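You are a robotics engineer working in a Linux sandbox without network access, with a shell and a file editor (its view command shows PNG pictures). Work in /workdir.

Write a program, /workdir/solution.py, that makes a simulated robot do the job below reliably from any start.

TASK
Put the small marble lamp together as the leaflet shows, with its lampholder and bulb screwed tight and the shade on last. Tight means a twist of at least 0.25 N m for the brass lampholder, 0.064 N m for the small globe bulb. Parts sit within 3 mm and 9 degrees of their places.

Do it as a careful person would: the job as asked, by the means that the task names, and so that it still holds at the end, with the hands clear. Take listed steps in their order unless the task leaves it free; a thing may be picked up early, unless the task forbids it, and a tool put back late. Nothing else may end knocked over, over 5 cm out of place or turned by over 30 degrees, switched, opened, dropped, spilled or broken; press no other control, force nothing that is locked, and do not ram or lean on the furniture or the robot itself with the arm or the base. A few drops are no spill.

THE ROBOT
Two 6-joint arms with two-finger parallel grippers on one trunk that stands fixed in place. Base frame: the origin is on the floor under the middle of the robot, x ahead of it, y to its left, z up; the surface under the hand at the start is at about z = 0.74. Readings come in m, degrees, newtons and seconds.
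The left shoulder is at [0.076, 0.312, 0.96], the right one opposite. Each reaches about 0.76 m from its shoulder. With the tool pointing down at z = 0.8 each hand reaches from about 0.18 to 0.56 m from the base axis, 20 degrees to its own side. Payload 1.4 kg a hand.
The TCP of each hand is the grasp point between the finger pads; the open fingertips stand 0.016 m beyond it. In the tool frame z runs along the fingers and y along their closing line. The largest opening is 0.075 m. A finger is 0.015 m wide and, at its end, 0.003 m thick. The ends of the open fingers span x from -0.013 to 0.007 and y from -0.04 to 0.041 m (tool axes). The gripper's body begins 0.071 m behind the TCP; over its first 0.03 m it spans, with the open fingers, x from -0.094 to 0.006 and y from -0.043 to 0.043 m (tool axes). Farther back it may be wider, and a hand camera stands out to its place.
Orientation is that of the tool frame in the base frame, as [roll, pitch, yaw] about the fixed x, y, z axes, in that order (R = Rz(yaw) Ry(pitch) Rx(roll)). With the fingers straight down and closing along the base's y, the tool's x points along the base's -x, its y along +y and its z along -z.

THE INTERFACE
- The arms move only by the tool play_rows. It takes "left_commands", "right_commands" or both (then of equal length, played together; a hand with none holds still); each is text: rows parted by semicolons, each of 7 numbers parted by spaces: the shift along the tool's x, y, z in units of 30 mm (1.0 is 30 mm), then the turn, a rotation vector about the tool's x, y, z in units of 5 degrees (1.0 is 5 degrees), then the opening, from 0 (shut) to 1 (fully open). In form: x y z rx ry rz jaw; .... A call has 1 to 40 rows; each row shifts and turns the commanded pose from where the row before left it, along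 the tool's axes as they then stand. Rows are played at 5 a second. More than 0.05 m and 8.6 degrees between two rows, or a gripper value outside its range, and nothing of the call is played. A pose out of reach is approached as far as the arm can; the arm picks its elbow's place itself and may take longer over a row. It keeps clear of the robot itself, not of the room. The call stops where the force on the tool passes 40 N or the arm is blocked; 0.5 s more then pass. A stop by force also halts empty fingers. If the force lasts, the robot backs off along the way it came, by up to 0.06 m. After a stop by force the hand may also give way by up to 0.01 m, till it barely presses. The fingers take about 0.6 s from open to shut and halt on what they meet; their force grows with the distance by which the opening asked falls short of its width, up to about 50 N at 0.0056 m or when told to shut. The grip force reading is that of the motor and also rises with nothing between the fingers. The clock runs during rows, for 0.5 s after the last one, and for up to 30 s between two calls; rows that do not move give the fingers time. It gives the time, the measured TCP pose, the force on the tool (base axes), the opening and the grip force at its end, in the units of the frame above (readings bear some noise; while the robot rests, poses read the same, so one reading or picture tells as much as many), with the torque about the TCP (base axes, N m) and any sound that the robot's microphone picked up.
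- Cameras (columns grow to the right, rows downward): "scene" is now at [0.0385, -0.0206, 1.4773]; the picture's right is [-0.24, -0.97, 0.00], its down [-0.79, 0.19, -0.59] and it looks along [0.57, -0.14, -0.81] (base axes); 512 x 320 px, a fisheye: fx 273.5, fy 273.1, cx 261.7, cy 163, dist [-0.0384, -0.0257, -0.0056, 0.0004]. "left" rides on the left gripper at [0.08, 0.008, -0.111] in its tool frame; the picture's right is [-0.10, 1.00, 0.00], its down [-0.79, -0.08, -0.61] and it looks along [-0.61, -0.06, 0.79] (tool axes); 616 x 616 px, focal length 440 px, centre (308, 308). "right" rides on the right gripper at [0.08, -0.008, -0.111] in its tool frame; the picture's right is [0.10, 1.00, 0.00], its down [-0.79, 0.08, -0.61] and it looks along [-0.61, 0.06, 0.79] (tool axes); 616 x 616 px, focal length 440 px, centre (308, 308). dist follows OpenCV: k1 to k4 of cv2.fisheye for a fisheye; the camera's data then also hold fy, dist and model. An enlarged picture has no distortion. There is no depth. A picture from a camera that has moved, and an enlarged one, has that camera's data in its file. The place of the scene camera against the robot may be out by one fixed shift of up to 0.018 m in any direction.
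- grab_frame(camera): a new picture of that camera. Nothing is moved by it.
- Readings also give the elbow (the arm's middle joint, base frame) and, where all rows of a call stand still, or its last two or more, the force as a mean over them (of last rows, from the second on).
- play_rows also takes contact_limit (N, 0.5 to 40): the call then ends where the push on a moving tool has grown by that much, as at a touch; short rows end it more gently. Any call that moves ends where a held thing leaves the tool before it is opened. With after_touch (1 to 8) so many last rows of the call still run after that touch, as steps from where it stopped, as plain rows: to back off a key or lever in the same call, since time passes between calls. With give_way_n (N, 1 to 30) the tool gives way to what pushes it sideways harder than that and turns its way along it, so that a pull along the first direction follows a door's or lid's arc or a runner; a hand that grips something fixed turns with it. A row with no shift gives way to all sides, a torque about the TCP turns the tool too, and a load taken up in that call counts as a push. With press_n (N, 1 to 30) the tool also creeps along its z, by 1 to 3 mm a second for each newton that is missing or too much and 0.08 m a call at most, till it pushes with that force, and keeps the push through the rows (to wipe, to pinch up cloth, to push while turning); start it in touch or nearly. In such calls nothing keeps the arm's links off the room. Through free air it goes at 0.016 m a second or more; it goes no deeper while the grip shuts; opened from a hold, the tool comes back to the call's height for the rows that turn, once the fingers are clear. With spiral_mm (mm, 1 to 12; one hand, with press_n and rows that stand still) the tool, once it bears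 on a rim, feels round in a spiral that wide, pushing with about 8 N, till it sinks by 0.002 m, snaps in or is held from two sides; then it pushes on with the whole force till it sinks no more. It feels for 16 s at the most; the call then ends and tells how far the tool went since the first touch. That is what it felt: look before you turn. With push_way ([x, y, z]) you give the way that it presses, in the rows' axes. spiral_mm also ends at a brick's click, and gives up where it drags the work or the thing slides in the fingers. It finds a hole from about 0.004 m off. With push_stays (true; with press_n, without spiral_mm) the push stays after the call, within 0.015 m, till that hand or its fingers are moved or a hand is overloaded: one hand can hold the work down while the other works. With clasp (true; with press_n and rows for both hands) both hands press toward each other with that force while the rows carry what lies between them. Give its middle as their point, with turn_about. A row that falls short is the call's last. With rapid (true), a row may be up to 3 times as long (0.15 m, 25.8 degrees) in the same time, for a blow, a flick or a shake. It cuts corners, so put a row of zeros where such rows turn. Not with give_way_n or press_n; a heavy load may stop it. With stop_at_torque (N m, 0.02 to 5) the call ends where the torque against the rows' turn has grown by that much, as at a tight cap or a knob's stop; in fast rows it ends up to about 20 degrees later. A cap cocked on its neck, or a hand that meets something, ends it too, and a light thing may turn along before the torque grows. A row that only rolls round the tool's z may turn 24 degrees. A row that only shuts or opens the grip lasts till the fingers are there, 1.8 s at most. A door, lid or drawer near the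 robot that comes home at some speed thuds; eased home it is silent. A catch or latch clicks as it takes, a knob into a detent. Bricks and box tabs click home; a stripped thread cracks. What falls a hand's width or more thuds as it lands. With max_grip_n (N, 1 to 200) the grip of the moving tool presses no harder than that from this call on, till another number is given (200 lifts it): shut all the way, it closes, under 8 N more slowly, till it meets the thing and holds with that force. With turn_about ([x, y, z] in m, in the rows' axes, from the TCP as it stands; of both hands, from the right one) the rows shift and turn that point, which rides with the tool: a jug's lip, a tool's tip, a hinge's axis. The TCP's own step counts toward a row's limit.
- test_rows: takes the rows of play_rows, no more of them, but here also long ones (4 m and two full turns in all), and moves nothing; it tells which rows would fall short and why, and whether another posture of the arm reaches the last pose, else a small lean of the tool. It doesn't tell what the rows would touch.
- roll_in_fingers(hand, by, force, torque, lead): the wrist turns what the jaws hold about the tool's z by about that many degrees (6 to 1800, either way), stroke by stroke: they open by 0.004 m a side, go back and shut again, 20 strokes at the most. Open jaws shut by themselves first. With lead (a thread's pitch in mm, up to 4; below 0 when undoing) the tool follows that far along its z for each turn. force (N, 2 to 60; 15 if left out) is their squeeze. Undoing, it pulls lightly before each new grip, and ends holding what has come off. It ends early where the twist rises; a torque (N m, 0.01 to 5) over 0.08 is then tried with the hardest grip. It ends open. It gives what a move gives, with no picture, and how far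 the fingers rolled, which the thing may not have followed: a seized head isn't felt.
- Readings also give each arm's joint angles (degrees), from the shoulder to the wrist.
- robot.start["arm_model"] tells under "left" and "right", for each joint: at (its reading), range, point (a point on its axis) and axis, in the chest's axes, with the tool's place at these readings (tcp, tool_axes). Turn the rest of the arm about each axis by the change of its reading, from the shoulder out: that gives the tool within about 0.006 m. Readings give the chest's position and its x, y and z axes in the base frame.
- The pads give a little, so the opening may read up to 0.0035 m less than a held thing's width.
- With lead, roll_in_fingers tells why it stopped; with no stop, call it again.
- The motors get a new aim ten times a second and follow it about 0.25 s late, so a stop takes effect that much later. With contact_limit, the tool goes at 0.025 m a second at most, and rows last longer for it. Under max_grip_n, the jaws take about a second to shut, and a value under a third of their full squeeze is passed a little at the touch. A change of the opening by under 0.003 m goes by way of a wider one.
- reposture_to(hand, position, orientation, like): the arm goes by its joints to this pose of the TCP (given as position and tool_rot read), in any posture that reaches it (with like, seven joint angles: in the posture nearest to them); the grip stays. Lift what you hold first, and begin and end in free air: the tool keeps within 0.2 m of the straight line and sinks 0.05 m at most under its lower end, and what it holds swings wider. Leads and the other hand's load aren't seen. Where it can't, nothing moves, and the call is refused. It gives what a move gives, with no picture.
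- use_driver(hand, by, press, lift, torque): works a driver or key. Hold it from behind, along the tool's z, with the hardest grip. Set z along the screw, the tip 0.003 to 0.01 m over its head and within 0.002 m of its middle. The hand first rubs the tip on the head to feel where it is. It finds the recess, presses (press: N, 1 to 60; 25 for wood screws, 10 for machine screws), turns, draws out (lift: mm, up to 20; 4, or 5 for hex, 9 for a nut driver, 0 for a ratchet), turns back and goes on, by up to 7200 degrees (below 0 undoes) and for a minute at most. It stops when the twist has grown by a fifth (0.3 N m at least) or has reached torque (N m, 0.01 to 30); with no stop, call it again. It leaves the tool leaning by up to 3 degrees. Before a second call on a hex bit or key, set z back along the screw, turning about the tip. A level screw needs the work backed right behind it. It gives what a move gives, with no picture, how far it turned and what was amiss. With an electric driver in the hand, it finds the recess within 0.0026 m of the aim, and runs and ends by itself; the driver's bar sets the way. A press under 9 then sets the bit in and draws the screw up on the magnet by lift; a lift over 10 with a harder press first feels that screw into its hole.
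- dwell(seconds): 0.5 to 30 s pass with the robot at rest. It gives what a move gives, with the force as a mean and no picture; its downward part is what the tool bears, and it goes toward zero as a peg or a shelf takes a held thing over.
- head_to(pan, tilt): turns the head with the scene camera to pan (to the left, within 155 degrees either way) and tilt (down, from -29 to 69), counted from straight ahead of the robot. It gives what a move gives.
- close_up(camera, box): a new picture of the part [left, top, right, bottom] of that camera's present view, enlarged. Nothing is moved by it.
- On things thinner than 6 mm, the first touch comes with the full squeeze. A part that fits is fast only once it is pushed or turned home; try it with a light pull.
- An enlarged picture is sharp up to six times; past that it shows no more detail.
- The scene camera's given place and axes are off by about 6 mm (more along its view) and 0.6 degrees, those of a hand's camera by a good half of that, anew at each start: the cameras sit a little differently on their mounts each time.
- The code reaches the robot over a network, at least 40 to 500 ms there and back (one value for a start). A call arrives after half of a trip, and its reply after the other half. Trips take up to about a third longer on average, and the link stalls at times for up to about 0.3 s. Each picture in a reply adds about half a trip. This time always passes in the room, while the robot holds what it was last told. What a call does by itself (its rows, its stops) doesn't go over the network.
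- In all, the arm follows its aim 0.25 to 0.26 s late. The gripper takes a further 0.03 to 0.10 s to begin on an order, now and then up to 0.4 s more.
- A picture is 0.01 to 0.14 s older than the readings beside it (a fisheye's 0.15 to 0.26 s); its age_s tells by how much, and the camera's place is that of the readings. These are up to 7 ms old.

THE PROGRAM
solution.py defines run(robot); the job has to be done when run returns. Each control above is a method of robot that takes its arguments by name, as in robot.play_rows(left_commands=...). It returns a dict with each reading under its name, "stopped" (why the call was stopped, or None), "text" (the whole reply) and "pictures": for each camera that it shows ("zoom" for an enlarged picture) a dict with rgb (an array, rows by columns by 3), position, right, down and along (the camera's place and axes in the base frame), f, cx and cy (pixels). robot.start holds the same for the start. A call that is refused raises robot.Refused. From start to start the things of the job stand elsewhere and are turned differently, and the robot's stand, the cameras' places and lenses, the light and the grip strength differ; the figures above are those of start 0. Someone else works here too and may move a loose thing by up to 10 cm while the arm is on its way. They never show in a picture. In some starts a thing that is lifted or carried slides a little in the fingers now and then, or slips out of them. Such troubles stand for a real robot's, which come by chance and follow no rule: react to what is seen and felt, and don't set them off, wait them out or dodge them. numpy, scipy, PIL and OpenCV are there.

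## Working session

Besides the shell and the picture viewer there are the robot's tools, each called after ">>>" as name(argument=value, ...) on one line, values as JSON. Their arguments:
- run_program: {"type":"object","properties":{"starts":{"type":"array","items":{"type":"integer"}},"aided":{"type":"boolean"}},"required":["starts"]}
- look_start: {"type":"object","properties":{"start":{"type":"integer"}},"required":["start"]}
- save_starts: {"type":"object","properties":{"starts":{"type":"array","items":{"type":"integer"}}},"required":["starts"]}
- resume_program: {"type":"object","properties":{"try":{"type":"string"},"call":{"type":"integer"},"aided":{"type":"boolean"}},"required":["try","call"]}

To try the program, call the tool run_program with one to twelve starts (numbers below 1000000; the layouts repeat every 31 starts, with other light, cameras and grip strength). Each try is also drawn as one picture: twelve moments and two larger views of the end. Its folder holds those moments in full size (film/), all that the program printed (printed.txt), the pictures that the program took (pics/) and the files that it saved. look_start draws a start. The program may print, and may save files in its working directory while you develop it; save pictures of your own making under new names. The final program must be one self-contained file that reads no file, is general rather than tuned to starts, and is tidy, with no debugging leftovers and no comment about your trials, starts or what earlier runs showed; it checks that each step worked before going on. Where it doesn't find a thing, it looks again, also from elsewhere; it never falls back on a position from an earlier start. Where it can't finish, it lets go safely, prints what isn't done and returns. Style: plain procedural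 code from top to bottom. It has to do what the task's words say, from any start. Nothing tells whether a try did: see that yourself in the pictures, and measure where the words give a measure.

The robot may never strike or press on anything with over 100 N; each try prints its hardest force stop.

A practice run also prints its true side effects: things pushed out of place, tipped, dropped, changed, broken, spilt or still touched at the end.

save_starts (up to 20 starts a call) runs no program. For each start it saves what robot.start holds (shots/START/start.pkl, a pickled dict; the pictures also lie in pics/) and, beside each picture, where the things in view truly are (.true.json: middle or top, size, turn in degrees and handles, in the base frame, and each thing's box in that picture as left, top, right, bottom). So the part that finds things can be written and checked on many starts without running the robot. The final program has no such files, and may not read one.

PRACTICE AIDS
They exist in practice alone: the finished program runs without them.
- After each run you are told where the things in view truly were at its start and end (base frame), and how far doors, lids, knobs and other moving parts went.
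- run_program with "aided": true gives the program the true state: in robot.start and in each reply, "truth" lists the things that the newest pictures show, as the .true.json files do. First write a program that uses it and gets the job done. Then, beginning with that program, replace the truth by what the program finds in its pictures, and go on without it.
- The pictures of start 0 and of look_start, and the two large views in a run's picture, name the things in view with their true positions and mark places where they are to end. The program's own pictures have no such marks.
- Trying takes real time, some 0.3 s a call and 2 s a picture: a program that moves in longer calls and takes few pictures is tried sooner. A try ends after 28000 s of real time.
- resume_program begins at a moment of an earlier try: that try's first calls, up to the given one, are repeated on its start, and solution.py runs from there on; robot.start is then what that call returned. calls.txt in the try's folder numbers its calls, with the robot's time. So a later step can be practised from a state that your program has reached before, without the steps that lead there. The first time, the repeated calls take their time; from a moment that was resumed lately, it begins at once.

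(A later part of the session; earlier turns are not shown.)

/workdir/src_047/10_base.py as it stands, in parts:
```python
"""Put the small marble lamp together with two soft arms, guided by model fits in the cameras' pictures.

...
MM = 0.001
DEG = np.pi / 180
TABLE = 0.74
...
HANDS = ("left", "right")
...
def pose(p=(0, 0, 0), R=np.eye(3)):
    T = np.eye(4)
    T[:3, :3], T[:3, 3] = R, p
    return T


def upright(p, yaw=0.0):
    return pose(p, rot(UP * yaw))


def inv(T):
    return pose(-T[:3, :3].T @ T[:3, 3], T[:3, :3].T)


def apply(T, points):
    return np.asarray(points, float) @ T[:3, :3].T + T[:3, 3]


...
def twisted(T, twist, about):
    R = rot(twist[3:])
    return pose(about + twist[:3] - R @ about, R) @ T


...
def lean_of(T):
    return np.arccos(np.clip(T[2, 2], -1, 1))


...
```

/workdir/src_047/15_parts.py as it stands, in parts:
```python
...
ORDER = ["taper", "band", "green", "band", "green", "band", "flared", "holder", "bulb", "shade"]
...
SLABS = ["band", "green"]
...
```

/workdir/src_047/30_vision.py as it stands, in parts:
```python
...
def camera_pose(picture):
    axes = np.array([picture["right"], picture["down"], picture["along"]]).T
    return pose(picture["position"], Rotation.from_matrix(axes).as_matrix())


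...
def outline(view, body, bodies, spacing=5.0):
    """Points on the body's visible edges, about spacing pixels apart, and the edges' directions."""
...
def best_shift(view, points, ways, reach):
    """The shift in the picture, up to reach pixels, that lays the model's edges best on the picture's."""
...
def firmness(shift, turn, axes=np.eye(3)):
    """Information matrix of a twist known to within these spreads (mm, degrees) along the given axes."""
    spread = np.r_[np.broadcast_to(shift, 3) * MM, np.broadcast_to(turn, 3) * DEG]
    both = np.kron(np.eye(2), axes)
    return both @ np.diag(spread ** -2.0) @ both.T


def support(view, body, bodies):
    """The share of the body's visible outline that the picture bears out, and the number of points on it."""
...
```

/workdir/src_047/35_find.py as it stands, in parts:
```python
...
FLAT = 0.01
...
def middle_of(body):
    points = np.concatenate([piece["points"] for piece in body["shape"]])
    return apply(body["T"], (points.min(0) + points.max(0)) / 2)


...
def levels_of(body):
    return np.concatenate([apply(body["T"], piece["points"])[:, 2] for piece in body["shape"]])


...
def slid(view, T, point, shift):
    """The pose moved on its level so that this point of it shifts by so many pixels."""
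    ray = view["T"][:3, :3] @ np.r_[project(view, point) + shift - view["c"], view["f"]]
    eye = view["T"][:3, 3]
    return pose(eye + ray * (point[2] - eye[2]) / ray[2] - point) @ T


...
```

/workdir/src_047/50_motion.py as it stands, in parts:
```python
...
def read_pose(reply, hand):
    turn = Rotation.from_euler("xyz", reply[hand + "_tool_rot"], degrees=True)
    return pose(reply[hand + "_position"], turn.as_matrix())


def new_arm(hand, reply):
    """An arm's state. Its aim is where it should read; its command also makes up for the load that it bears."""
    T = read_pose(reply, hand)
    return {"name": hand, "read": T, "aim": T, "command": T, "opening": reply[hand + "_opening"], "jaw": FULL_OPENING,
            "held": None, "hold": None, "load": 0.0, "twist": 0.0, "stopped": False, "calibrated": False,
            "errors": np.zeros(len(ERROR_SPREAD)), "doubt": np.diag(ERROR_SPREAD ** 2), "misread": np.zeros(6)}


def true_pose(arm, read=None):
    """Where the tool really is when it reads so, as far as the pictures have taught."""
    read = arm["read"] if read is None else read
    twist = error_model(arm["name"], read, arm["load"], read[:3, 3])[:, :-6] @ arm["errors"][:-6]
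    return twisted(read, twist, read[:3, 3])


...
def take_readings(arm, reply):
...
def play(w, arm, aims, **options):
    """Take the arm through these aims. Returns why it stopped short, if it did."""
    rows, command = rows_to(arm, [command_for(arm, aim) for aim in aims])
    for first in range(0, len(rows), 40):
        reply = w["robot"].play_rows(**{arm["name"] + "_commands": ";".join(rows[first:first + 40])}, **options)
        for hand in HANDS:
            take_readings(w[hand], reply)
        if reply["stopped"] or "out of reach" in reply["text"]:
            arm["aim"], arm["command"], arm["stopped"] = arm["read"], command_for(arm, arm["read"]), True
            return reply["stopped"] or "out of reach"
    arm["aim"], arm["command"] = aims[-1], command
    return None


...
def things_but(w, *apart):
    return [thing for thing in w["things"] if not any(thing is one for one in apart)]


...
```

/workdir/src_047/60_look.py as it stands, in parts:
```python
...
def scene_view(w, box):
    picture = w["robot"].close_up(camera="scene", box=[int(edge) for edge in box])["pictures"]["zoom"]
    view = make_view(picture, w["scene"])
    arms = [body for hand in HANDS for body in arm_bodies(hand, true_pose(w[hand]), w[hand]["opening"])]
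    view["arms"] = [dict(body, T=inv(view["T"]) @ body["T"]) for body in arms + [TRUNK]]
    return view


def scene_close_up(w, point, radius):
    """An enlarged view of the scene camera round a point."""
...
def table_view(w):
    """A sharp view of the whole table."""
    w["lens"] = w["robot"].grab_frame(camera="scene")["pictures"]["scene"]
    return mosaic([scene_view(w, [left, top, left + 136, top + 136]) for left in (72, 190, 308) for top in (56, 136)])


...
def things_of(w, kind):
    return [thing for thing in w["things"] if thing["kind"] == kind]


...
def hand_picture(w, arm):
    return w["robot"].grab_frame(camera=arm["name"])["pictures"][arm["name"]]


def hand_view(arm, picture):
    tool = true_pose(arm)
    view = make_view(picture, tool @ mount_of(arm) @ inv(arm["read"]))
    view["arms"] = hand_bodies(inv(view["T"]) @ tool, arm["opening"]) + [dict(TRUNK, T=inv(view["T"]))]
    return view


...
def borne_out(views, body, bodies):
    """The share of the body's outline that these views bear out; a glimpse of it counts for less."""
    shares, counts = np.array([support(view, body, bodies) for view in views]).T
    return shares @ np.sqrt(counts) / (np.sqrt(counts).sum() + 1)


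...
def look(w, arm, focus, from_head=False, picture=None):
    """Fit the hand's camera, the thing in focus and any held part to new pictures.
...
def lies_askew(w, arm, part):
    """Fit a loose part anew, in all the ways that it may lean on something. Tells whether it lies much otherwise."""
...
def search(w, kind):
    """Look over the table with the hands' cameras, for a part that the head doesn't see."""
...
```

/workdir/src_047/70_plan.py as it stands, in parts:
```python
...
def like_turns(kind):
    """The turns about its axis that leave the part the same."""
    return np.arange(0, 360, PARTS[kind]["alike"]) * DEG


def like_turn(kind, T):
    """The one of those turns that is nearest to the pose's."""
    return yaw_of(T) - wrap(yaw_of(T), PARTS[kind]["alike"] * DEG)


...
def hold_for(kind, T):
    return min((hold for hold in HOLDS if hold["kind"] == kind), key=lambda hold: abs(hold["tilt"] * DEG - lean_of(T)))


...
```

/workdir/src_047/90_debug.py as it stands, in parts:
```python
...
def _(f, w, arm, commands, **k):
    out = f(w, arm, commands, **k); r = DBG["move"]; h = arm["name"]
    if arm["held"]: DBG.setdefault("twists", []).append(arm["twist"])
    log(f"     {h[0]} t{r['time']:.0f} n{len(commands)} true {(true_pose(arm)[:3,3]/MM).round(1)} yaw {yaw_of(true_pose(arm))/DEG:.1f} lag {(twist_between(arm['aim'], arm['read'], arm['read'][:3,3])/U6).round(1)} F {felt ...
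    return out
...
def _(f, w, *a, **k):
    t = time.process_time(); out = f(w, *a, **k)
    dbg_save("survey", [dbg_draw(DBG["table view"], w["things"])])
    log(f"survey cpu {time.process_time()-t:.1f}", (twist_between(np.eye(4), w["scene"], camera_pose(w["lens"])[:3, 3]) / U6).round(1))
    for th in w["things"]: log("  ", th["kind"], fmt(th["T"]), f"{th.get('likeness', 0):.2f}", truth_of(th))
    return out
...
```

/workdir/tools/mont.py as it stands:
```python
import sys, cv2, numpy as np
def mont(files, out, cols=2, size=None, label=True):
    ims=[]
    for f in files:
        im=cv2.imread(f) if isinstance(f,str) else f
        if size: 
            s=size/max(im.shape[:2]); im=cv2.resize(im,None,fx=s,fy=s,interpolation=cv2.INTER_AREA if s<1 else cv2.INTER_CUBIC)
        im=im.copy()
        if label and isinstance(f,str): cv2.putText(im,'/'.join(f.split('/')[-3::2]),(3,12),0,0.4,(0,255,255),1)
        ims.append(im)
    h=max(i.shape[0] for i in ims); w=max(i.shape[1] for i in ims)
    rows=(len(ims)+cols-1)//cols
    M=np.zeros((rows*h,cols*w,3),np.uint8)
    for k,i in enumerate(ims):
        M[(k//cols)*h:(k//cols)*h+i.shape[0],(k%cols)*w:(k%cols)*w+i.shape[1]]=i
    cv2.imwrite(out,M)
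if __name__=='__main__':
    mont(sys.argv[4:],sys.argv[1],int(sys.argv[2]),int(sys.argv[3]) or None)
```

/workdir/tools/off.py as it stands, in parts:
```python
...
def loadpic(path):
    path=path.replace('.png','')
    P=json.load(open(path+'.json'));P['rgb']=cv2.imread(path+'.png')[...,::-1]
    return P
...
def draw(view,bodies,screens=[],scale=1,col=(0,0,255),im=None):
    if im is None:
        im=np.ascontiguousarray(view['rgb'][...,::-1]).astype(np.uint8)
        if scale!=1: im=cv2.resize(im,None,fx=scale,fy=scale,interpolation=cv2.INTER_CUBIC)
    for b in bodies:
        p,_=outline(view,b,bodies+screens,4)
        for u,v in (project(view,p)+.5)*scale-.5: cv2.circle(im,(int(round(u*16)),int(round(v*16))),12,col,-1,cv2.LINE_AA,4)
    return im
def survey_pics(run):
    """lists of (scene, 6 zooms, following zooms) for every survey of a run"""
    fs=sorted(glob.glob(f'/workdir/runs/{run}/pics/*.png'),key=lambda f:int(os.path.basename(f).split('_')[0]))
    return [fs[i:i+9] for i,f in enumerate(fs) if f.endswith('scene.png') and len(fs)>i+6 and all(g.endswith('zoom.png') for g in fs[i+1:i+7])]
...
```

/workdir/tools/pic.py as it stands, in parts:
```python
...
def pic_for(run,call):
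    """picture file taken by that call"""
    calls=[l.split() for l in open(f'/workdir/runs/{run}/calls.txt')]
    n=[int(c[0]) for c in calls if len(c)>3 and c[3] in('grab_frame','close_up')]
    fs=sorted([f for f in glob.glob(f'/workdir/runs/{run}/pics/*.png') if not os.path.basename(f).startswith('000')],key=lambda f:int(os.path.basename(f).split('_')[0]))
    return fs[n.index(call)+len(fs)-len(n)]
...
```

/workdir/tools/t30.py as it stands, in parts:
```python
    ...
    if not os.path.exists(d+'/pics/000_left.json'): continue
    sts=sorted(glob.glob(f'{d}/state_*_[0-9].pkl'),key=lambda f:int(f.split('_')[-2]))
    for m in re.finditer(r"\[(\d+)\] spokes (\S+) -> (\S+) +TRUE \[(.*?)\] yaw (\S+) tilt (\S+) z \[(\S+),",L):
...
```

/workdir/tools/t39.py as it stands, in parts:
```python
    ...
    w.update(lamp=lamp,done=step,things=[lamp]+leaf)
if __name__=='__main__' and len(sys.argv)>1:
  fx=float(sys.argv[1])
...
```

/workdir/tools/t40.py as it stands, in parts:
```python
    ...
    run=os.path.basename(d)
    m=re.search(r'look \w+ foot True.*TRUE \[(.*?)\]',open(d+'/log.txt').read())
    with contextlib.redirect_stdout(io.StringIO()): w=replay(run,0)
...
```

View /workdir/v/a.png

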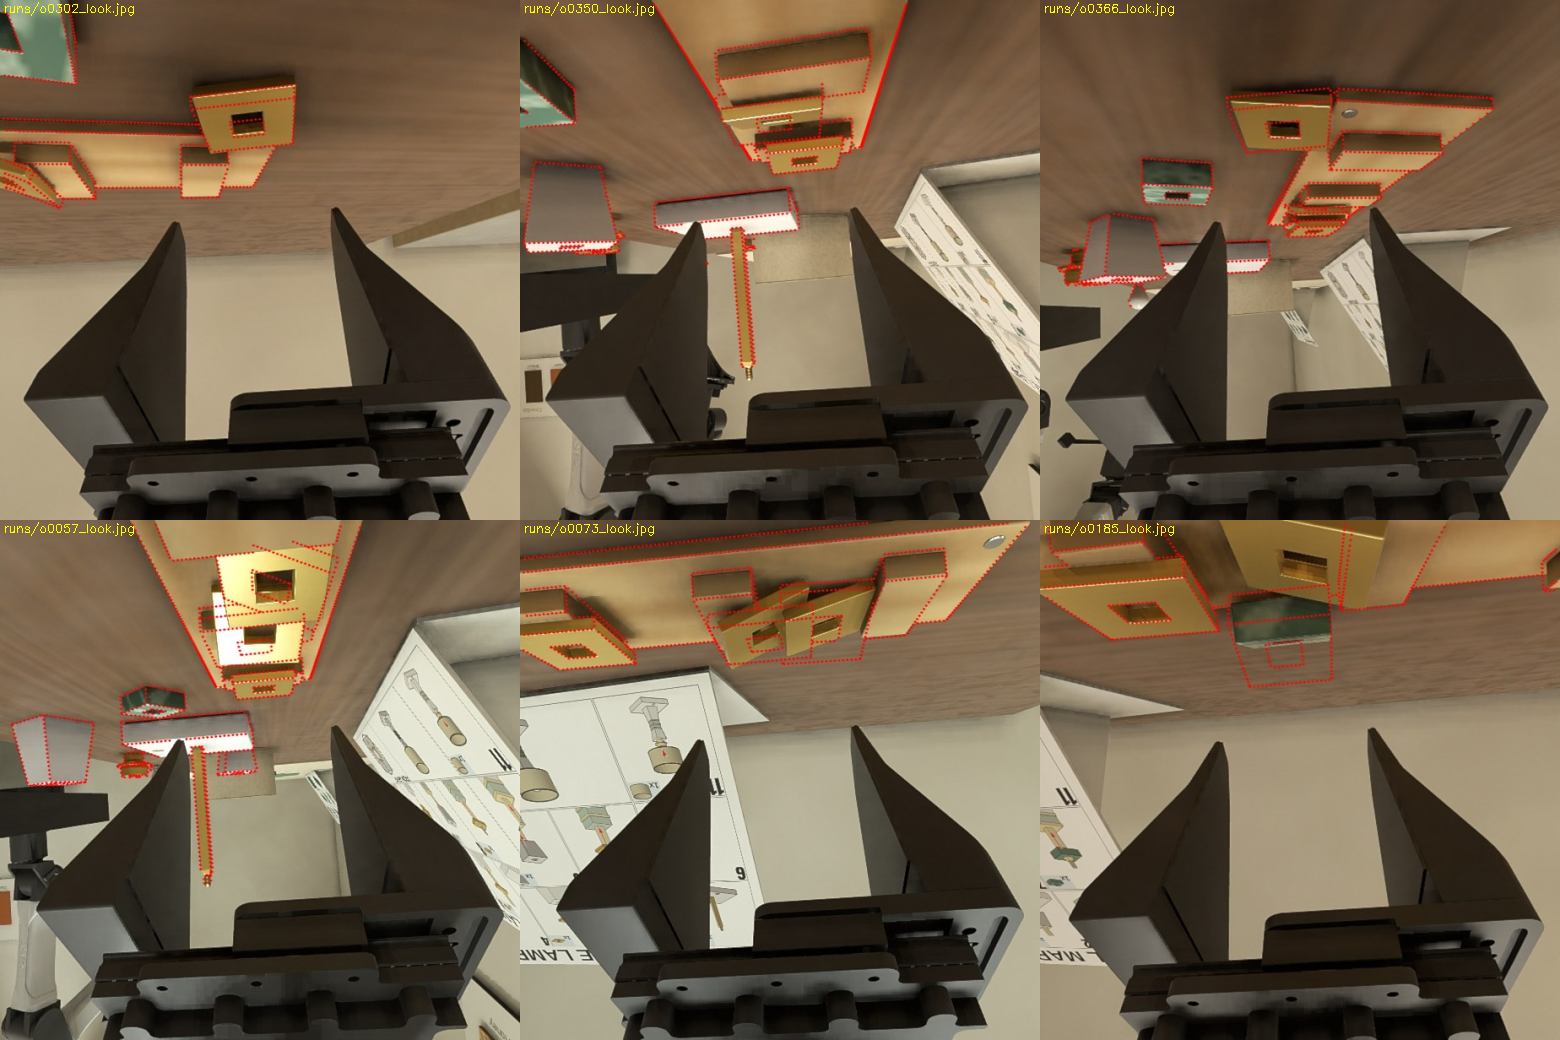

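```bash
cd /workdir/tools; cat > t50.py <<'E'
exec(open('off.py').read())
import re,time,copy
def cases(pattern):
    for d in sorted(glob.glob(f'../runs/{pattern}')):
        calls=[l.split() for l in open(d+'/calls.txt') if l[0].isdigit()]
        name={int(c[0]):c[3] for c in calls}
        pics=[f for f in sorted(glob.glob(d+'/pics/*.png'),key=lambda f:int(os.path.basename(f).split('_')[0])) if not os.path.basename(f).startswith('000')]
        pc=[n for n in sorted(name) if name[n] in('grab_frame','close_up')]
        pics=pics[len(pics)-len(pc):]; pic=dict(zip(pc,pics))
        log=open(d+'/log.txt').read().split('\n')
        mount={}
        for f in glob.glob(d+'/state_*_trouble.pkl'):
            w,n=pickle.load(open(f,'rb'))
            for m in (n,n-1):
                if name.get(m)=='grab_frame' and all(name[k]!='play_rows' for k in range(m,n+1)):
                    h=pic[m].split('_')[-1][:-4]
                    if h in HANDS: mount[h]=inv(w[h]['read'])@camera_pose(loadpic(pic[m]))
        for f in sorted(glob.glob(d+'/state_*_[0-9].pkl'),key=lambda f:int(f.split('_')[-2])):
            w,n=pickle.load(open(f,'rb'))
            m=n+1
            while name.get(m)=='play_rows': m+=1
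            if name.get(m)!='grab_frame' or name.get(m+1)!='close_up' or any(w[h]['held'] for h in HANDS): continue
            h=pic[m].split('_')[-1][:-4]
            if h not in mount: continue
            P=loadpic(pic[m]); arm=w[h]; read=camera_pose(P)@inv(mount[h]); kind=ORDER[w['done']]
            take_readings(arm,{h+'_position':read[:3,3],h+'_tool_rot':Rotation.from_matrix(read[:3,:3]).as_euler('xyz',degrees=True),h+'_opening':.059,h+'_torque':[0,0,0]})
            part=min(things_of(w,kind),key=lambda p:np.linalg.norm(middle_of(p)[:2]-apply(true_pose(arm),[0,0,.014])[:2]))
            arm['hold']=hold_for(kind,part['T'])
            ts=[re.search(r'TRUE (\[.*?\]) yaw (\S+) tilt (\S+)',l) for l in log if l.startswith('[') and n-25<=int(l[1:l.index(']')])<=n+1 and f' {kind} ' in l]
            ts=[(np.array(eval(t[1])),float(t[2]),float(t[3])) for t in ts if t]
            if not ts: continue
            t=min(ts,key=lambda t:np.linalg.norm(t[0]-middle_of(part)))
            yield dict(name=f'{d[-3:]}:{m}',w=w,hand=h,part=part,pics=(pic[m],pic[m+1]),truth=t)
if __name__=='__main__' and sys.argv[1]=='make':
    cs=list(cases('047_*')); pickle.dump(cs,open('../v/askew.pkl','wb')); print(len(cs))
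elif __name__=='__main__':
    cs=pickle.load(open('../v/askew.pkl','rb')); ims=[]
    if len(sys.argv)>3: exec(open(sys.argv[3]).read())
    A=adjust
    def adjust(views,*a,**k):
        global VS; VS=views; return A(views,*a,**k)
    for c in cs[int(sys.argv[1])::int(sys.argv[2])]:
        w,part=c['w'],c['part']
        class R:
            def close_up(s,**k): return {'pictures':{'zoom':loadpic(c['pics'][1])}}
            def grab_frame(s,**k): return {'pictures':{c['hand']:loadpic(c['pics'][0])}}
        w['robot']=R(); l0=lean_of(part['T'])/DEG; t=time.time()
        out=lies_askew(w,w[c['hand']],part); t=time.time()-t
        vs=[hand_view(w[c['hand']],loadpic(c['pics'][0])),scene_close_up(w,middle_of(part),.08)]
        tt=c['truth'][2]; tt=min(tt,180-tt); l=lean_of(part['T'])/DEG; l=min(l,180-l); dd=(middle_of(part)-c['truth'][0])/MM
        bad=abs(l-tt)>3.5 or np.linalg.norm(dd)>6
        print(c['name'],part['kind'],out,f'{t:.0f}s lean {l0:.0f}->{l:.1f} true {tt:.0f} diff',dd.round(1),[round(support(v,part,[])[0],2) for v in vs],'BAD' if bad else '',flush=True)
        if bad: cv2.imwrite(f"../v/bad_{c['name'].replace(':','_')}.jpg",np.hstack([cv2.resize(draw(v,[part]+things_of(w,'tray')),(616,616)) for v in vs]))
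E
python3 t50.py make; rm -f ../v/bad_*; (OMP_NUM_THREADS=1 python3 t50.py 0 2 > /tmp/a.txt 2>&1 &  OMP_NUM_THREADS=1 python3 t50.py 1 2 > /tmp/b.txt 2>&1; wait); cat /tmp/a.txt /tmp/b.txt | sort
```

```text
95
187:113 band False 3s lean 0->1.1 true 0 diff [-1.1 -1.2 -0.9] [0.83, 0.64] 
187:136 band False 3s lean 1->1.1 true 0 diff [-1.4 -1.9 -0.7] [0.77, 0.33] 
187:166 band False 3s lean 0->0.0 true 0 diff [-2.  -4.1  0.4] [0.74, 0.32] 
187:242 green False 3s lean 0->0.0 true 0 diff [-2.   0.2  0.1] [0.96, 0.52] 
187:316 band False 3s lean 0->0.0 true 0 diff [-2.1 -1.1  0.4] [0.74, 0.58] 
187:390 band True 3s lean 0->8.8 true 9 diff [-0.9 -0.2 -0.8] [0.78, 0.44] 
187:403 band False 3s lean 9->8.8 true 9 diff [-1.5  0.4 -0.9] [0.87, 0.47] 
187:450 band False 3s lean 0->0.0 true 9 diff [-0.4  0.2 -0.5] [0.19, 0.44] BAD
187:466 band True 3s lean 0->8.8 true 9 diff [-0.7 -0.4 -1.5] [0.86, 0.29] 
187:508 green False 0s lean 0->0.0 true 0 diff [-2.2 -0.5  0. ] [0.9, 0.0] 
187:573 green True 3s lean 25->32.0 true 32 diff [-1.6  0.2  0.5] [0.94, 0.0] 
187:586 green False 0s lean 32->32.0 true 32 diff [-1.4 -0.3  0.4] [0.94, 0.0] 
187:59 band False 3s lean 0->0.0 true 0 diff [-1.7 -0.8  0.4] [0.73, 0.47] 
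187:615 green True 3s lean 25->31.7 true 32 diff [-0.5  0.9 -0.7] [0.93, 0.69] 
187:628 green False 0s lean 32->31.7 true 32 diff [-0.4  1.3 -0.7] [0.95, 0.82] 
187:649 green False 0s lean 32->31.7 true 32 diff [-0.8  1.1 -0.7] [0.91, 0.0] 
188:115 band False 3s lean 0->0.0 true 0 diff [-1.6  0.8  0.5] [0.73, 0.47] 
188:265 band False 3s lean 0->0.0 true 0 diff [-2.4 -0.5  0.5] [0.78, 0.55] 
188:335 green False 3s lean 0->0.0 true 0 diff [-2.   1.3 -0. ] [0.79, 0.76] 
188:410 green False 3s lean 0->0.0 true 0 diff [-1.8 -0.2  0. ] [0.79, 0.41] 
188:432 green False 2s lean 0->0.0 true 0 diff [-2.  -0.   0.1] [0.79, 0.52] 
188:455 green False 3s lean 0->0.0 true 0 diff [-2.  -0.1  0. ] [0.79, 0.55] 
188:477 green False 2s lean 0->0.0 true 0 diff [-2.1  0.1  0.1] [0.82, 0.55] 
188:493 green False 3s lean 0->0.0 true 0 diff [-1.9  0.2  0.2] [0.8, 0.57] 
188:64 green False 3s lean 0->0.0 true 0 diff [-2.5 -0.2  0.1] [0.89, 0.45] 
189:105 band False 2s lean 0->0.0 true 0 diff [-0.2 -0.6  0.5] [0.49, 0.19] 
189:206 green False 3s lean 0->0.0 true 0 diff [-1.6  0.9  0. ] [0.76, 0.7] 
189:282 green False 2s lean 0->0.0 true 0 diff [-1.8  0.1  0.1] [0.78, 0.0] 
189:354 band False 3s lean 0->0.0 true 0 diff [-2.6 -2.3  0.3] [0.96, 0.12] 
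189:435 green False 3s lean 0->0.0 true 0 diff [  2.1 -20.4  -0. ] [0.85, 0.49] BAD
189:526 band False 0s lean 0->0.0 true 0 diff [-0.9 -0.   0.5] [0.93, 0.68] 
189:574 band False 2s lean 0->0.2 true 0 diff [-2.2  0.6  0.9] [0.74, 0.77] 
189:649 band True 3s lean 0->10.2 true 9 diff [-1.3  1.7  1.5] [0.83, 0.61] 
189:663 band False 3s lean 10->10.2 true 9 diff [-0.9  1.2  1.4] [0.94, 0.52] 
189:71 band False 2s lean 55->55.0 true 0 diff [  -9.6 -245.6   15. ] [0.36, 0.25] BAD
189:732 band True 3s lean 0->11.0 true 11 diff [ 0.3  1.3 -1.1] [0.88, 0.67] 
189:746 band False 3s lean 11->11.0 true 11 diff [ 0.7  2.  -1.1] [0.94, 0.4] 
190:125 band False 3s lean 0->0.0 true 0 diff [ 0.9 -1.6  0.4] [0.9, 0.66] 
190:197 band False 2s lean 25->25.0 true 27 diff [ 1.7 -1.4 -0.7] [0.22, 0.11] 
190:59 green False 0s lean 0->0.0 true 0 diff [ 1.7 -2.   0. ] [0.76, 0.89] 
191:107 band False 0s lean 19->18.9 true 18 diff [-0.3  3.2  1.4] [0.84, 0.75] 
191:185 green False 3s lean 25->25.0 true 14 diff [-8.2  1.1  8. ] [0.19, 0.0] BAD
191:201 green False 3s lean 25->25.0 true 14 diff [-8.2  1.1  8. ] [0.17, 0.0] BAD
191:221 green True 3s lean 25->13.6 true 14 diff [-0.5  3.1  0.6] [0.87, 0.78] 
191:234 green False 3s lean 14->13.6 true 14 diff [-0.7  2.9  0.5] [0.79, 0.71] 
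191:302 band False 3s lean 0->0.0 true 9 diff [-0.3  1.4  1.5] [0.53, 0.32] BAD
191:323 band True 2s lean 0->8.3 true 9 diff [-0.9  1.9 -0.4] [0.75, 0.49] 
191:350 band False 3s lean 0->0.0 true 17 diff [-4.6  3.7  3.5] [0.27, 0.33] BAD
191:366 band False 3s lean 0->0.0 true 9 diff [-1.   2.1  1.5] [0.37, 0.56] BAD
191:382 band True 3s lean 0->8.3 true 9 diff [-0.8  2.1 -0.5] [0.77, 0.49] 
191:58 band False 3s lean 0->0.0 true 25 diff [-0.5  2.7  0.5] [0.27, 0.55] BAD
191:74 band False 3s lean 0->0.0 true 25 diff [-0.5  2.7  0.5] [0.32, 0.53] BAD
191:94 band True 3s lean 0->18.8 true 18 diff [-0.9  2.5  1.4] [0.73, 0.83] 
192:252 band False 3s lean 0->0.2 true 0 diff [ -8.4 -10.5   4.9] [0.74, 0.0] BAD
192:342 green False 0s lean 0->0.0 true 0 diff [-0.6 -2.9 -0.9] [0.73, 0.79] 
192:431 green True 2s lean 55->9.5 true 10 diff [ 0.5 -1.  -0.6] [0.95, 0.95] 
192:444 green False 0s lean 10->9.5 true 10 diff [ 0.8 -1.9 -0.5] [0.93, 0.74] 
193:136 band False 3s lean 0->0.0 true 0 diff [ 1.4 -3.3  0.5] [0.67, 0.6] 
193:293 band True 2s lean 25->18.7 true 0 diff [14.1 22.1 -2.6] [0.84, 0.65] BAD
193:306 band False 0s lean 19->18.6 true 0 diff [14.7 22.  -2.7] [0.88, 0.8] BAD
193:423 green True 2s lean 55->44.2 true 0 diff [91.1  8.2  9.7] [0.93, 0.0] BAD
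193:438 green False 0s lean 44->44.4 true 0 diff [92.6  9.  10.7] [0.86, 0.0] BAD
193:60 green False 3s lean 0->0.0 true 0 diff [ 1.1 -2.8 -0. ] [0.74, 0.74] 
194:149 green False 0s lean 0->0.0 true 0 diff [ 0.8  0.1 -0. ] [0.91, 0.0] 
194:238 green True 3s lean 25->40.4 true 40 diff [1.8 0.2 0.7] [0.86, 0.76] 
194:251 green False 0s lean 40->40.4 true 40 diff [1.  0.1 0.7] [0.85, 0.74] 
194:57 band False 3s lean 0->0.0 true 25 diff [-3.7  0.7  7.5] [0.1, 0.51] BAD
194:73 band False 3s lean 0->0.0 true 25 diff [-3.7  0.7  7.5] [0.21, 0.57] BAD
195:182 band False 0s lean 0->0.0 true 0 diff [-3.5  4.  -0.6] [0.95, 0.67] 
195:286 green False 0s lean 90->90.0 true 90 diff [-3.3  3.6 -0. ] [0.94, 0.8] 
195:387 green False 2s lean 0->0.0 true 0 diff [-1.1  2.6  0.1] [0.92, 0.59] 
195:461 green False 0s lean 0->0.0 true 0 diff [-4.5  4.9 -0. ] [0.75, 0.71] BAD
195:58 band False 3s lean 0->0.0 true 0 diff [-4.4  3.7 -0.5] [0.14, 0.54] 
195:692 band False 2s lean 0->0.0 true 0 diff [-2.7  1.4  0.6] [0.75, 0.39] 
195:74 band False 2s lean 0->0.0 true 0 diff [-4.   3.6 -0.5] [0.83, 0.71] 
196:104 band True 3s lean 0->9.5 true 10 diff [-4.   2.9 -0.8] [0.8, 0.83] 
196:117 band False 2s lean 10->9.5 true 10 diff [-3.8  3.3 -0.8] [0.74, 0.71] 
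196:138 band False 0s lean 10->9.5 true 10 diff [-3.7  3.  -0.7] [0.82, 0.77] 
196:199 green False 2s lean 0->0.0 true 0 diff [-2.2  1.8 -0. ] [0.76, 0.36] 
196:63 band True 3s lean 0->9.5 true 10 diff [-3.7  2.6 -0.5] [0.78, 0.8] 
196:76 band False 2s lean 9->9.5 true 10 diff [-4.1  2.8 -0.5] [0.73, 0.71] 
197:101 band False 0s lean 0->0.0 true 0 diff [-1.6  1.   0.5] [0.86, 0.0] 
197:182 band True 3s lean 0->9.2 true 9 diff [-1.9  0.2  1.5] [0.7, 0.77] 
197:195 band False 3s lean 9->8.6 true 9 diff [-0.8  1.9 -2.3] [0.85, 0.39] 
197:274 band False 2s lean 0->0.0 true 0 diff [-3.3 -2.8  0.4] [0.91, 0.09] 
197:297 band False 3s lean 0->0.0 true 0 diff [-3.3 -2.8  0.4] [0.87, 0.1] 
197:333 band True 3s lean 0->21.4 true 0 diff [141.8 -15.9  16.9] [0.54, 1.0] BAD
197:349 band False 3s lean 0->0.0 true 0 diff [-3.3 -2.8  0.4] [0.94, 0.12] 
197:373 band False 3s lean 0->0.6 true 0 diff [-3.4 -1.5 -0. ] [0.92, 0.4] 
197:411 green False 3s lean 0->0.0 true 0 diff [-1.2 -1.4  0.1] [0.96, 0.52] 
197:489 green False 0s lean 0->0.0 true 0 diff [-1.3 -0.5 -0. ] [0.81, 0.9] 
197:565 green True 3s lean 0->11.0 true 11 diff [-1.   0.3  0.4] [0.74, 0.87] 
197:578 green False 2s lean 11->11.0 true 11 diff [-0.9 -0.4  0.4] [0.76, 0.62] 
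197:61 band False 3s lean 25->25.0 true 0 diff [-3.5 -1.3  8.3] [0.03, 0.68] BAD
197:78 band True 3s lean 25->29.4 true 0 diff [ -8.8 -52.6  18.2] [0.71, 0.0] BAD
```

```bash
cd /workdir/tools; cat > /tmp/v1.py <<'E'
def lies_askew(w, arm, part):
    picture = hand_picture(w, arm)
    look(w, arm, part, picture=picture)
    view, start, about, rough = hand_view(arm, picture), part["T"], middle_of(part), []
    best = max(borne_out([view], part, things_but(w, part)) + 0.12, 0.58)
    for turn in np.random.default_rng(0).normal(size=(3000, 3)) * np.linspace(5, 70, 3000)[:, None] * DEG if best < 0.9 else []:
        T = twisted(start, np.r_[0, 0, 0, turn], about)
        points, ways = outline(dict(view, arms=[]), dict(part, T=T), [], 10)
        if len(points) and (T[2, 2] > 0 or part["kind"] not in SLABS):
            score, shift = best_shift(view, points, ways, 50)
            rough.append((score * len(points) ** 0.5, slid(view, T, about, shift)))
    for k, (_, T) in enumerate(sorted(rough, key=lambda entry: -entry[0])[:80]):
        trial = dict(part, T=T)
        for reaches in ((10, 7, 5), (4, 3, 1.5)):
            adjust([view], [trial], [], [(trial, None, trial["T"], firmness(5, 8))], about, reaches)
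        if borne_out([view], trial, []) > best and levels_of(trial).min() > TABLE - 0.005:
            best = borne_out([view], trial, []); print(f'({k} {best:.2f})',end='')
            alike = [trial["T"] @ upright([0, 0, 0], turn) for turn in like_turns(part["kind"])]
            part["T"] = min(alike, key=lambda T: T[2, 0])
    if np.linalg.norm((part["T"] - start)[:3, 2]) < 3 * DEG and np.linalg.norm(middle_of(part) - about) < 6 * MM:
        part["T"] = part["T"] @ upright([0, 0, 0], like_turn(part["kind"], inv(part["T"]) @ start))
        return False
    return True
E
cat > r50.sh <<'E'
rm -f ../v/bad_*; (OMP_NUM_THREADS=1 python3 t50.py 0 2 $1 > /tmp/a.txt 2>&1 &  OMP_NUM_THREADS=1 python3 t50.py 1 2 $1 > /tmp/b.txt 2>&1; wait); cat /tmp/a.txt /tmp/b.txt | sed -E 's/^(\(.*\))(.*)/\2 \1/' | sort | grep -E "BAD|True|Error|\)"
E
bash r50.sh /tmp/v1.py
```

```text
187:390 band True 3s lean 0->8.8 true 9 diff [-0.6 -0.2 -1. ] [0.8, 0.43]  (0 0.74)(7 0.74)
187:450 band True 3s lean 0->8.8 true 9 diff [-0.9 -0.6 -1.2] [0.79, 0.3]  (0 0.75)
187:466 band True 3s lean 0->8.8 true 9 diff [-1.  -0.4 -1.4] [0.84, 0.27]  (0 0.78)(1 0.80)
187:573 green True 3s lean 25->32.1 true 32 diff [-1.5  0.5  0.3] [0.94, 0.0]  (0 0.87)
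187:59 band True 3s lean 0->22.5 true 0 diff [-5.3  2.1 -7.8] [0.88, 0.09] BAD (9 0.83)
187:615 green True 3s lean 25->32.0 true 32 diff [ 0.2  0.8 -0.8] [0.92, 0.62]  (0 0.84)(28 0.87)
189:435 green False 0s lean 0->0.0 true 0 diff [  2.1 -20.4  -0. ] [0.85, 0.49] BAD
189:649 band True 3s lean 0->9.6 true 9 diff [-0.6  2.8  1. ] [0.94, 0.43]  (0 0.69)(1 0.86)
189:71 band True 3s lean 55->37.6 true 0 diff [   3.6 -239.4   14.2] [0.91, 0.07] BAD (0 0.73)(2 0.75)(4 0.76)(7 0.76)(9 0.77)(13 0.77)(17 0.79)(32 0.81)
189:732 band True 3s lean 0->11.8 true 11 diff [ 0.3 -0.  -0.1] [0.94, 0.47]  (0 0.78)(4 0.83)(23 0.86)
190:59 green False 3s lean 0->0.5 true 0 diff [ 1.7 -2.   0.1] [0.94, 0.8]  (0 0.85)(1 0.85)(29 0.86)
191:185 green True 3s lean 25->13.7 true 14 diff [-0.2  3.2 -1.3] [0.84, 0.0]  (1 0.76)(62 0.78)
191:201 green True 3s lean 25->13.6 true 14 diff [ 0.   3.1 -1.1] [0.83, 0.0]  (0 0.76)(73 0.77)
191:221 green True 3s lean 25->13.8 true 14 diff [-0.7  3.2  0.8] [0.87, 0.76]  (0 0.78)(1 0.79)(48 0.80)
191:302 band True 3s lean 0->8.3 true 9 diff [-1.   1.3 -0.3] [0.76, 0.34]  (0 0.69)(1 0.69)(69 0.71)
191:323 band True 3s lean 0->8.3 true 9 diff [-0.8  1.9 -0.5] [0.75, 0.46]  (0 0.69)(1 0.70)
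191:350 band True 3s lean 0->17.6 true 17 diff [-0.2 -1.9 -0.2] [0.94, 0.45]  (0 0.73)(15 0.82)(18 0.84)(65 0.84)
191:366 band True 3s lean 0->8.7 true 9 diff [ 0.3 -1.3 -0.6] [0.74, 0.38]  (11 0.70)
191:382 band True 3s lean 0->8.3 true 9 diff [-0.7  2.1 -0.6] [0.75, 0.49]  (0 0.71)
191:58 band True 3s lean 0->23.9 true 25 diff [ 3.8 47.7  9.3] [0.72, 0.03] BAD (1 0.59)(3 0.60)(6 0.61)(10 0.64)(20 0.64)(30 0.65)(38 0.67)
191:74 band True 3s lean 0->38.4 true 25 diff [ 0.  -2.4 -5.1] [0.75, 0.2] BAD (0 0.63)(2 0.64)(13 0.69)
191:94 band True 3s lean 0->18.2 true 18 diff [-0.9  0.  -0. ] [0.8, 0.36]  (0 0.74)(15 0.75)(57 0.75)
192:252 band False 3s lean 0->0.9 true 0 diff [ -3.8 -11.8   3.1] [0.85, 0.0] BAD (0 0.64)(1 0.65)(2 0.76)(42 0.77)
192:431 green True 3s lean 55->9.8 true 10 diff [ 0.9 -0.9 -1. ] [0.93, 0.95]  (8 0.85)
193:136 band False 3s lean 0->0.5 true 0 diff [ 1.1 -2.2  0.7] [0.82, 0.71]  (0 0.76)
193:293 band True 3s lean 25->16.9 true 0 diff [14.2 22.6 -3.8] [0.75, 0.38] BAD (0 0.69)
193:306 band False 0s lean 19->18.6 true 0 diff [14.7 22.  -2.7] [0.88, 0.8] BAD
193:423 green True 3s lean 55->44.1 true 0 diff [91.   8.   9.3] [0.92, 0.0] BAD (0 0.82)(2 0.83)
193:438 green False 0s lean 44->44.4 true 0 diff [92.6  9.  10.7] [0.86, 0.0] BAD
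194:238 green True 3s lean 25->40.0 true 40 diff [ 2.6 -0.8 -0.9] [0.91, 0.43]  (0 0.84)
194:57 band True 4s lean 0->18.6 true 25 diff [ -4.2 -53.6   5.8] [0.86, 0.05] BAD (3 0.60)(8 0.62)(11 0.65)(22 0.68)(67 0.76)
194:73 band True 3s lean 0->23.8 true 25 diff [ 4.  -1.4 -0.9] [0.74, 0.63]  (20 0.70)
195:461 green False 3s lean 0->0.0 true 0 diff [-4.5  4.9 -0. ] [0.75, 0.71] BAD
195:58 band True 3s lean 0->30.0 true 0 diff [-24.   -3.7  -0.8] [0.84, 0.24] BAD (4 0.66)(23 0.76)
196:104 band True 3s lean 0->10.0 true 10 diff [-4.1  1.4 -1.6] [0.81, 0.19]  (0 0.78)
196:63 band True 3s lean 0->10.0 true 10 diff [-3.8  0.9 -1.4] [0.83, 0.39]  (0 0.76)
197:182 band True 3s lean 0->8.6 true 9 diff [-0.1 -1.6 -0. ] [0.74, 0.45]  (0 0.67)
197:195 band False 3s lean 9->9.2 true 9 diff [-1.8  0.8 -1.4] [0.83, 0.12]  (0 0.75)(24 0.76)
197:333 band False 3s lean 0->0.0 true 0 diff [132.   -9.3  15.5] [0.07, 0.0] BAD
197:565 green True 4s lean 0->20.6 true 11 diff [-0.7  2.3 -2.2] [0.78, 0.22] BAD (1 0.67)(4 0.68)(32 0.70)
197:578 green False 3s lean 11->12.5 true 11 diff [-0.9 -0.6  0.6] [0.96, 0.46]  (0 0.87)(6 0.88)
197:61 band True 4s lean 25->0.3 true 0 diff [-0.  -3.8  0.6] [0.96, 0.39]  (0 0.69)(1 0.86)(19 0.86)(48 0.88)
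197:78 band True 3s lean 25->23.4 true 0 diff [ 4.4  0.8 -3.5] [0.94, 0.0] BAD (0 0.73)(14 0.82)
```

```bash
cd /workdir/tools; cat > /tmp/v2.py <<'E'
def lies_askew(w, arm, part):
    picture = hand_picture(w, arm)
    look(w, arm, part, picture=picture)
    start, about, rough = part["T"], middle_of(part), []
    view, head = hand_view(arm, picture), scene_close_up(w, about, 0.08)
    best = max(borne_out([view, head], part, things_but(w, part)) + 0.13, 0.55)
    for turn in np.random.default_rng(0).normal(size=(3000, 3)) * np.linspace(5, 70, 3000)[:, None] * DEG if best < 0.85 else []:
        T = twisted(start, np.r_[0, 0, 0, turn], about)
        points, ways = outline(dict(view, arms=[]), dict(part, T=T), [], 10)
        if len(points) and (T[2, 2] > 0 or part["kind"] not in SLABS):
            score, shift = best_shift(view, points, ways, 50)
            way = view["T"][:3, :2] @ shift * apply(inv(view["T"]), about)[2] / view["f"]
            rough.append((score * len(points) ** 0.5, pose(way) @ T))
    for k, (_, T) in enumerate(sorted(rough, key=lambda entry: -entry[0])[:80]):
        trial, views = dict(part, T=T), [view, dict(head)]
        adjust([view], [trial], [], [(trial, None, T, firmness(5, 8))], about, (10, 7, 5, 3))
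        ties = [(trial, None, trial["T"], firmness(5, 8)), (views[1], None, head["T"], firmness(1.5, FLAT))]
        adjust(views, [trial], [], ties, about, (6, 4, 3, 1.5))
        score = borne_out(views, trial, []) - 3 * np.linalg.norm(middle_of(trial) - about)
        if score > best and levels_of(trial).min() > TABLE - 0.004:
            best = score; print(f'({k} {best:.2f})',end='')
            alike = [trial["T"] @ upright([0, 0, 0], turn) for turn in like_turns(part["kind"])]
            part["T"] = min(alike, key=lambda T: T[2, 0])
    if np.linalg.norm((part["T"] - start)[:3, 2]) < 3 * DEG and np.linalg.norm(middle_of(part) - about) < 6 * MM:
        part["T"] = part["T"] @ upright([0, 0, 0], like_turn(part["kind"], inv(part["T"]) @ start))
        return False
    return True
E
bash r50.sh /tmp/v2.py
```

```text
187:390 band True 4s lean 0->8.9 true 9 diff [-0.3 -0.1 -1.1] [0.82, 0.42]  (0 0.64)(1 0.67)(3 0.67)(4 0.67)(8 0.67)(24 0.68)
187:450 band True 4s lean 0->8.8 true 9 diff [-1.  -0.6 -1.2] [0.78, 0.3]  (0 0.64)(1 0.65)
187:466 band True 4s lean 0->8.8 true 9 diff [-1.  -0.4 -1.4] [0.81, 0.29]  (0 0.66)
187:573 green True 5s lean 25->32.4 true 32 diff [-1.4  0.7  0.3] [0.94, 0.0]  (0 0.85)(1 0.85)(2 0.86)(5 0.86)(22 0.86)
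187:615 green True 4s lean 25->32.0 true 32 diff [ 0.2  0.8 -0.8] [0.92, 0.62]  (0 0.86)(1 0.86)(3 0.86)(28 0.87)
188:410 green False 5s lean 0->0.1 true 0 diff [-1.7 -0.1  0.1] [0.77, 0.59]  (0 0.75)(1 0.75)(17 0.75)(23 0.77)
189:354 band False 4s lean 0->0.4 true 0 diff [-2.6 -1.6  0.1] [0.86, 0.17]  (0 0.76)(3 0.77)(23 0.77)(33 0.81)(65 0.81)
189:435 green False 4s lean 0->0.1 true 0 diff [  2.1 -20.5  -0. ] [0.86, 0.39] BAD (0 0.81)(2 0.81)(4 0.81)(5 0.81)(7 0.81)(38 0.81)
189:574 band False 4s lean 0->0.1 true 0 diff [-2.5  0.8  0.7] [0.74, 0.21]  (0 0.74)(3 0.74)(48 0.74)(73 0.74)
189:649 band True 4s lean 0->9.7 true 9 diff [-0.7  2.6  1.1] [0.94, 0.41]  (0 0.70)(1 0.84)(7 0.84)(28 0.84)(56 0.85)
189:663 band False 4s lean 10->9.9 true 9 diff [-0.5  1.8  1. ] [0.94, 0.38]  (0 0.85)(4 0.85)
189:71 band False 4s lean 55->55.0 true 0 diff [  -9.6 -245.6   15. ] [0.36, 0.25] BAD
189:732 band True 4s lean 0->11.8 true 11 diff [ 0.3  0.3 -0.3] [0.96, 0.53]  (0 0.75)(4 0.79)(23 0.81)(44 0.82)
191:185 green True 4s lean 25->13.7 true 14 diff [-0.3  3.3 -1.2] [0.85, 0.0]  (1 0.74)(13 0.74)(62 0.74)
191:201 green True 4s lean 25->13.5 true 14 diff [ 1.6  2.9 -1.6] [0.84, 0.0]  (0 0.71)(29 0.72)
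191:221 green True 4s lean 25->13.4 true 14 diff [-0.   3.   0.1] [0.84, 0.77]  (0 0.73)(1 0.73)(44 0.73)
191:302 band True 4s lean 0->8.3 true 9 diff [-0.9  1.3 -0.3] [0.77, 0.34]  (0 0.64)(4 0.64)(8 0.64)(9 0.64)(18 0.64)
191:323 band True 4s lean 0->8.3 true 9 diff [-0.9  1.9 -0.4] [0.75, 0.49]  (0 0.62)(1 0.62)(12 0.62)(13 0.62)(20 0.62)(38 0.62)
191:350 band True 4s lean 0->17.8 true 17 diff [0.5 0.9 1. ] [0.91, 0.34]  (0 0.58)(1 0.76)(15 0.83)(18 0.83)(19 0.83)(56 0.84)
191:366 band True 4s lean 0->8.7 true 9 diff [0.  0.3 0.1] [0.75, 0.37]  (11 0.65)(13 0.65)(15 0.65)(59 0.66)(60 0.66)
191:382 band True 4s lean 0->8.3 true 9 diff [-0.8  2.1 -0.5] [0.76, 0.49]  (0 0.63)(1 0.64)(4 0.64)(15 0.64)(48 0.64)
191:58 band True 4s lean 0->20.0 true 25 diff [-0.2  4.4 -3.4] [0.55, 0.45] BAD (14 0.59)(29 0.60)(65 0.60)
191:74 band True 4s lean 0->37.9 true 25 diff [-0.4  1.8 -3.1] [0.73, 0.32] BAD (0 0.56)(13 0.59)
191:94 band True 4s lean 0->18.5 true 18 diff [-1.   1.   0.5] [0.79, 0.52]  (0 0.75)(6 0.75)(15 0.75)(65 0.75)(68 0.77)
192:252 band False 4s lean 0->0.1 true 0 diff [ -9.  -10.4   5.2] [0.75, 0.0] BAD (0 0.65)(3 0.66)(35 0.67)
192:431 green True 4s lean 55->9.8 true 10 diff [ 0.9 -0.9 -1. ] [0.93, 0.95]  (8 0.84)(32 0.84)
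193:293 band True 4s lean 25->17.0 true 0 diff [14.2 22.5 -3.6] [0.75, 0.39] BAD (0 0.67)(2 0.67)(5 0.68)(13 0.68)(26 0.68)
193:306 band False 0s lean 19->18.6 true 0 diff [14.7 22.  -2.7] [0.88, 0.8] BAD
193:423 green True 3s lean 55->44.1 true 0 diff [91.   8.   9.3] [0.92, 0.0] BAD (0 0.82)(6 0.82)(8 0.82)(11 0.82)(26 0.82)
193:438 green False 0s lean 44->44.4 true 0 diff [92.6  9.  10.7] [0.86, 0.0] BAD
194:238 green True 4s lean 25->40.1 true 40 diff [ 2.2 -0.4 -0.2] [0.91, 0.51]  (0 0.78)(15 0.78)(18 0.78)(21 0.78)
194:57 band False 4s lean 0->0.0 true 25 diff [-3.7  0.7  7.5] [0.1, 0.51] BAD
194:73 band True 4s lean 0->24.6 true 25 diff [ 3.  -1.3 -0.4] [0.7, 0.48]  (13 0.60)(15 0.66)(24 0.66)(34 0.66)
195:461 green False 0s lean 0->0.0 true 0 diff [-4.5  4.9 -0. ] [0.75, 0.71] BAD
196:104 band True 4s lean 0->9.7 true 10 diff [-4.1  1.9 -1.3] [0.83, 0.17]  (0 0.76)(1 0.76)(2 0.76)(4 0.76)(7 0.76)
196:63 band True 4s lean 0->9.8 true 10 diff [-3.8  1.5 -1.1] [0.86, 0.44]  (0 0.75)(1 0.75)(3 0.75)(10 0.75)(45 0.75)(57 0.79)
197:182 band True 4s lean 0->8.7 true 9 diff [-0.6 -1.1  0.4] [0.76, 0.47]  (0 0.68)(1 0.68)(9 0.68)(41 0.68)(45 0.68)
197:195 band False 4s lean 9->9.0 true 9 diff [-1.7  0.9 -1.5] [0.86, 0.16]  (0 0.70)(2 0.70)(3 0.70)(13 0.70)(42 0.70)
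197:274 band False 4s lean 0->0.5 true 0 diff [-3.3 -2.1  0. ] [0.8, 0.23]  (0 0.72)(1 0.72)(6 0.72)(8 0.72)(40 0.73)
197:297 band False 4s lean 0->0.5 true 0 diff [-3.3 -2.1  0. ] [0.8, 0.23]  (0 0.74)(1 0.74)(8 0.74)(13 0.74)
197:333 band False 4s lean 0->0.0 true 0 diff [132.   -9.3  15.5] [0.07, 0.0] BAD
197:349 band False 4s lean 0->0.5 true 0 diff [-3.4 -2.2  0. ] [0.81, 0.2]  (0 0.74)(1 0.74)(2 0.74)(5 0.74)(42 0.74)(76 0.74)(78 0.74)
197:373 band False 4s lean 0->0.5 true 0 diff [-3.4 -2.2  0.1] [0.79, 0.15]  (0 0.72)(1 0.72)(2 0.72)(4 0.72)(7 0.72)(23 0.72)(41 0.72)(64 0.72)(65 0.73)
197:565 green True 4s lean 0->11.0 true 11 diff [-0.9  0.1  0.3] [0.74, 0.87]  (1 0.75)(11 0.75)(13 0.75)(24 0.75)(42 0.75)(43 0.75)
197:578 green False 4s lean 11->12.6 true 11 diff [-0.9 -0.5  0.8] [0.96, 0.45]  (0 0.83)(1 0.84)(22 0.84)(42 0.84)(46 0.84)
197:61 band True 4s lean 25->0.9 true 0 diff [-0.1 -1.6  2. ] [0.87, 0.28]  (0 0.82)(1 0.83)(15 0.83)
197:78 band True 4s lean 25->23.5 true 0 diff [ 5.8 -0.3 -3. ] [0.94, 0.0] BAD (0 0.70)(1 0.70)(3 0.79)(14 0.80)
```

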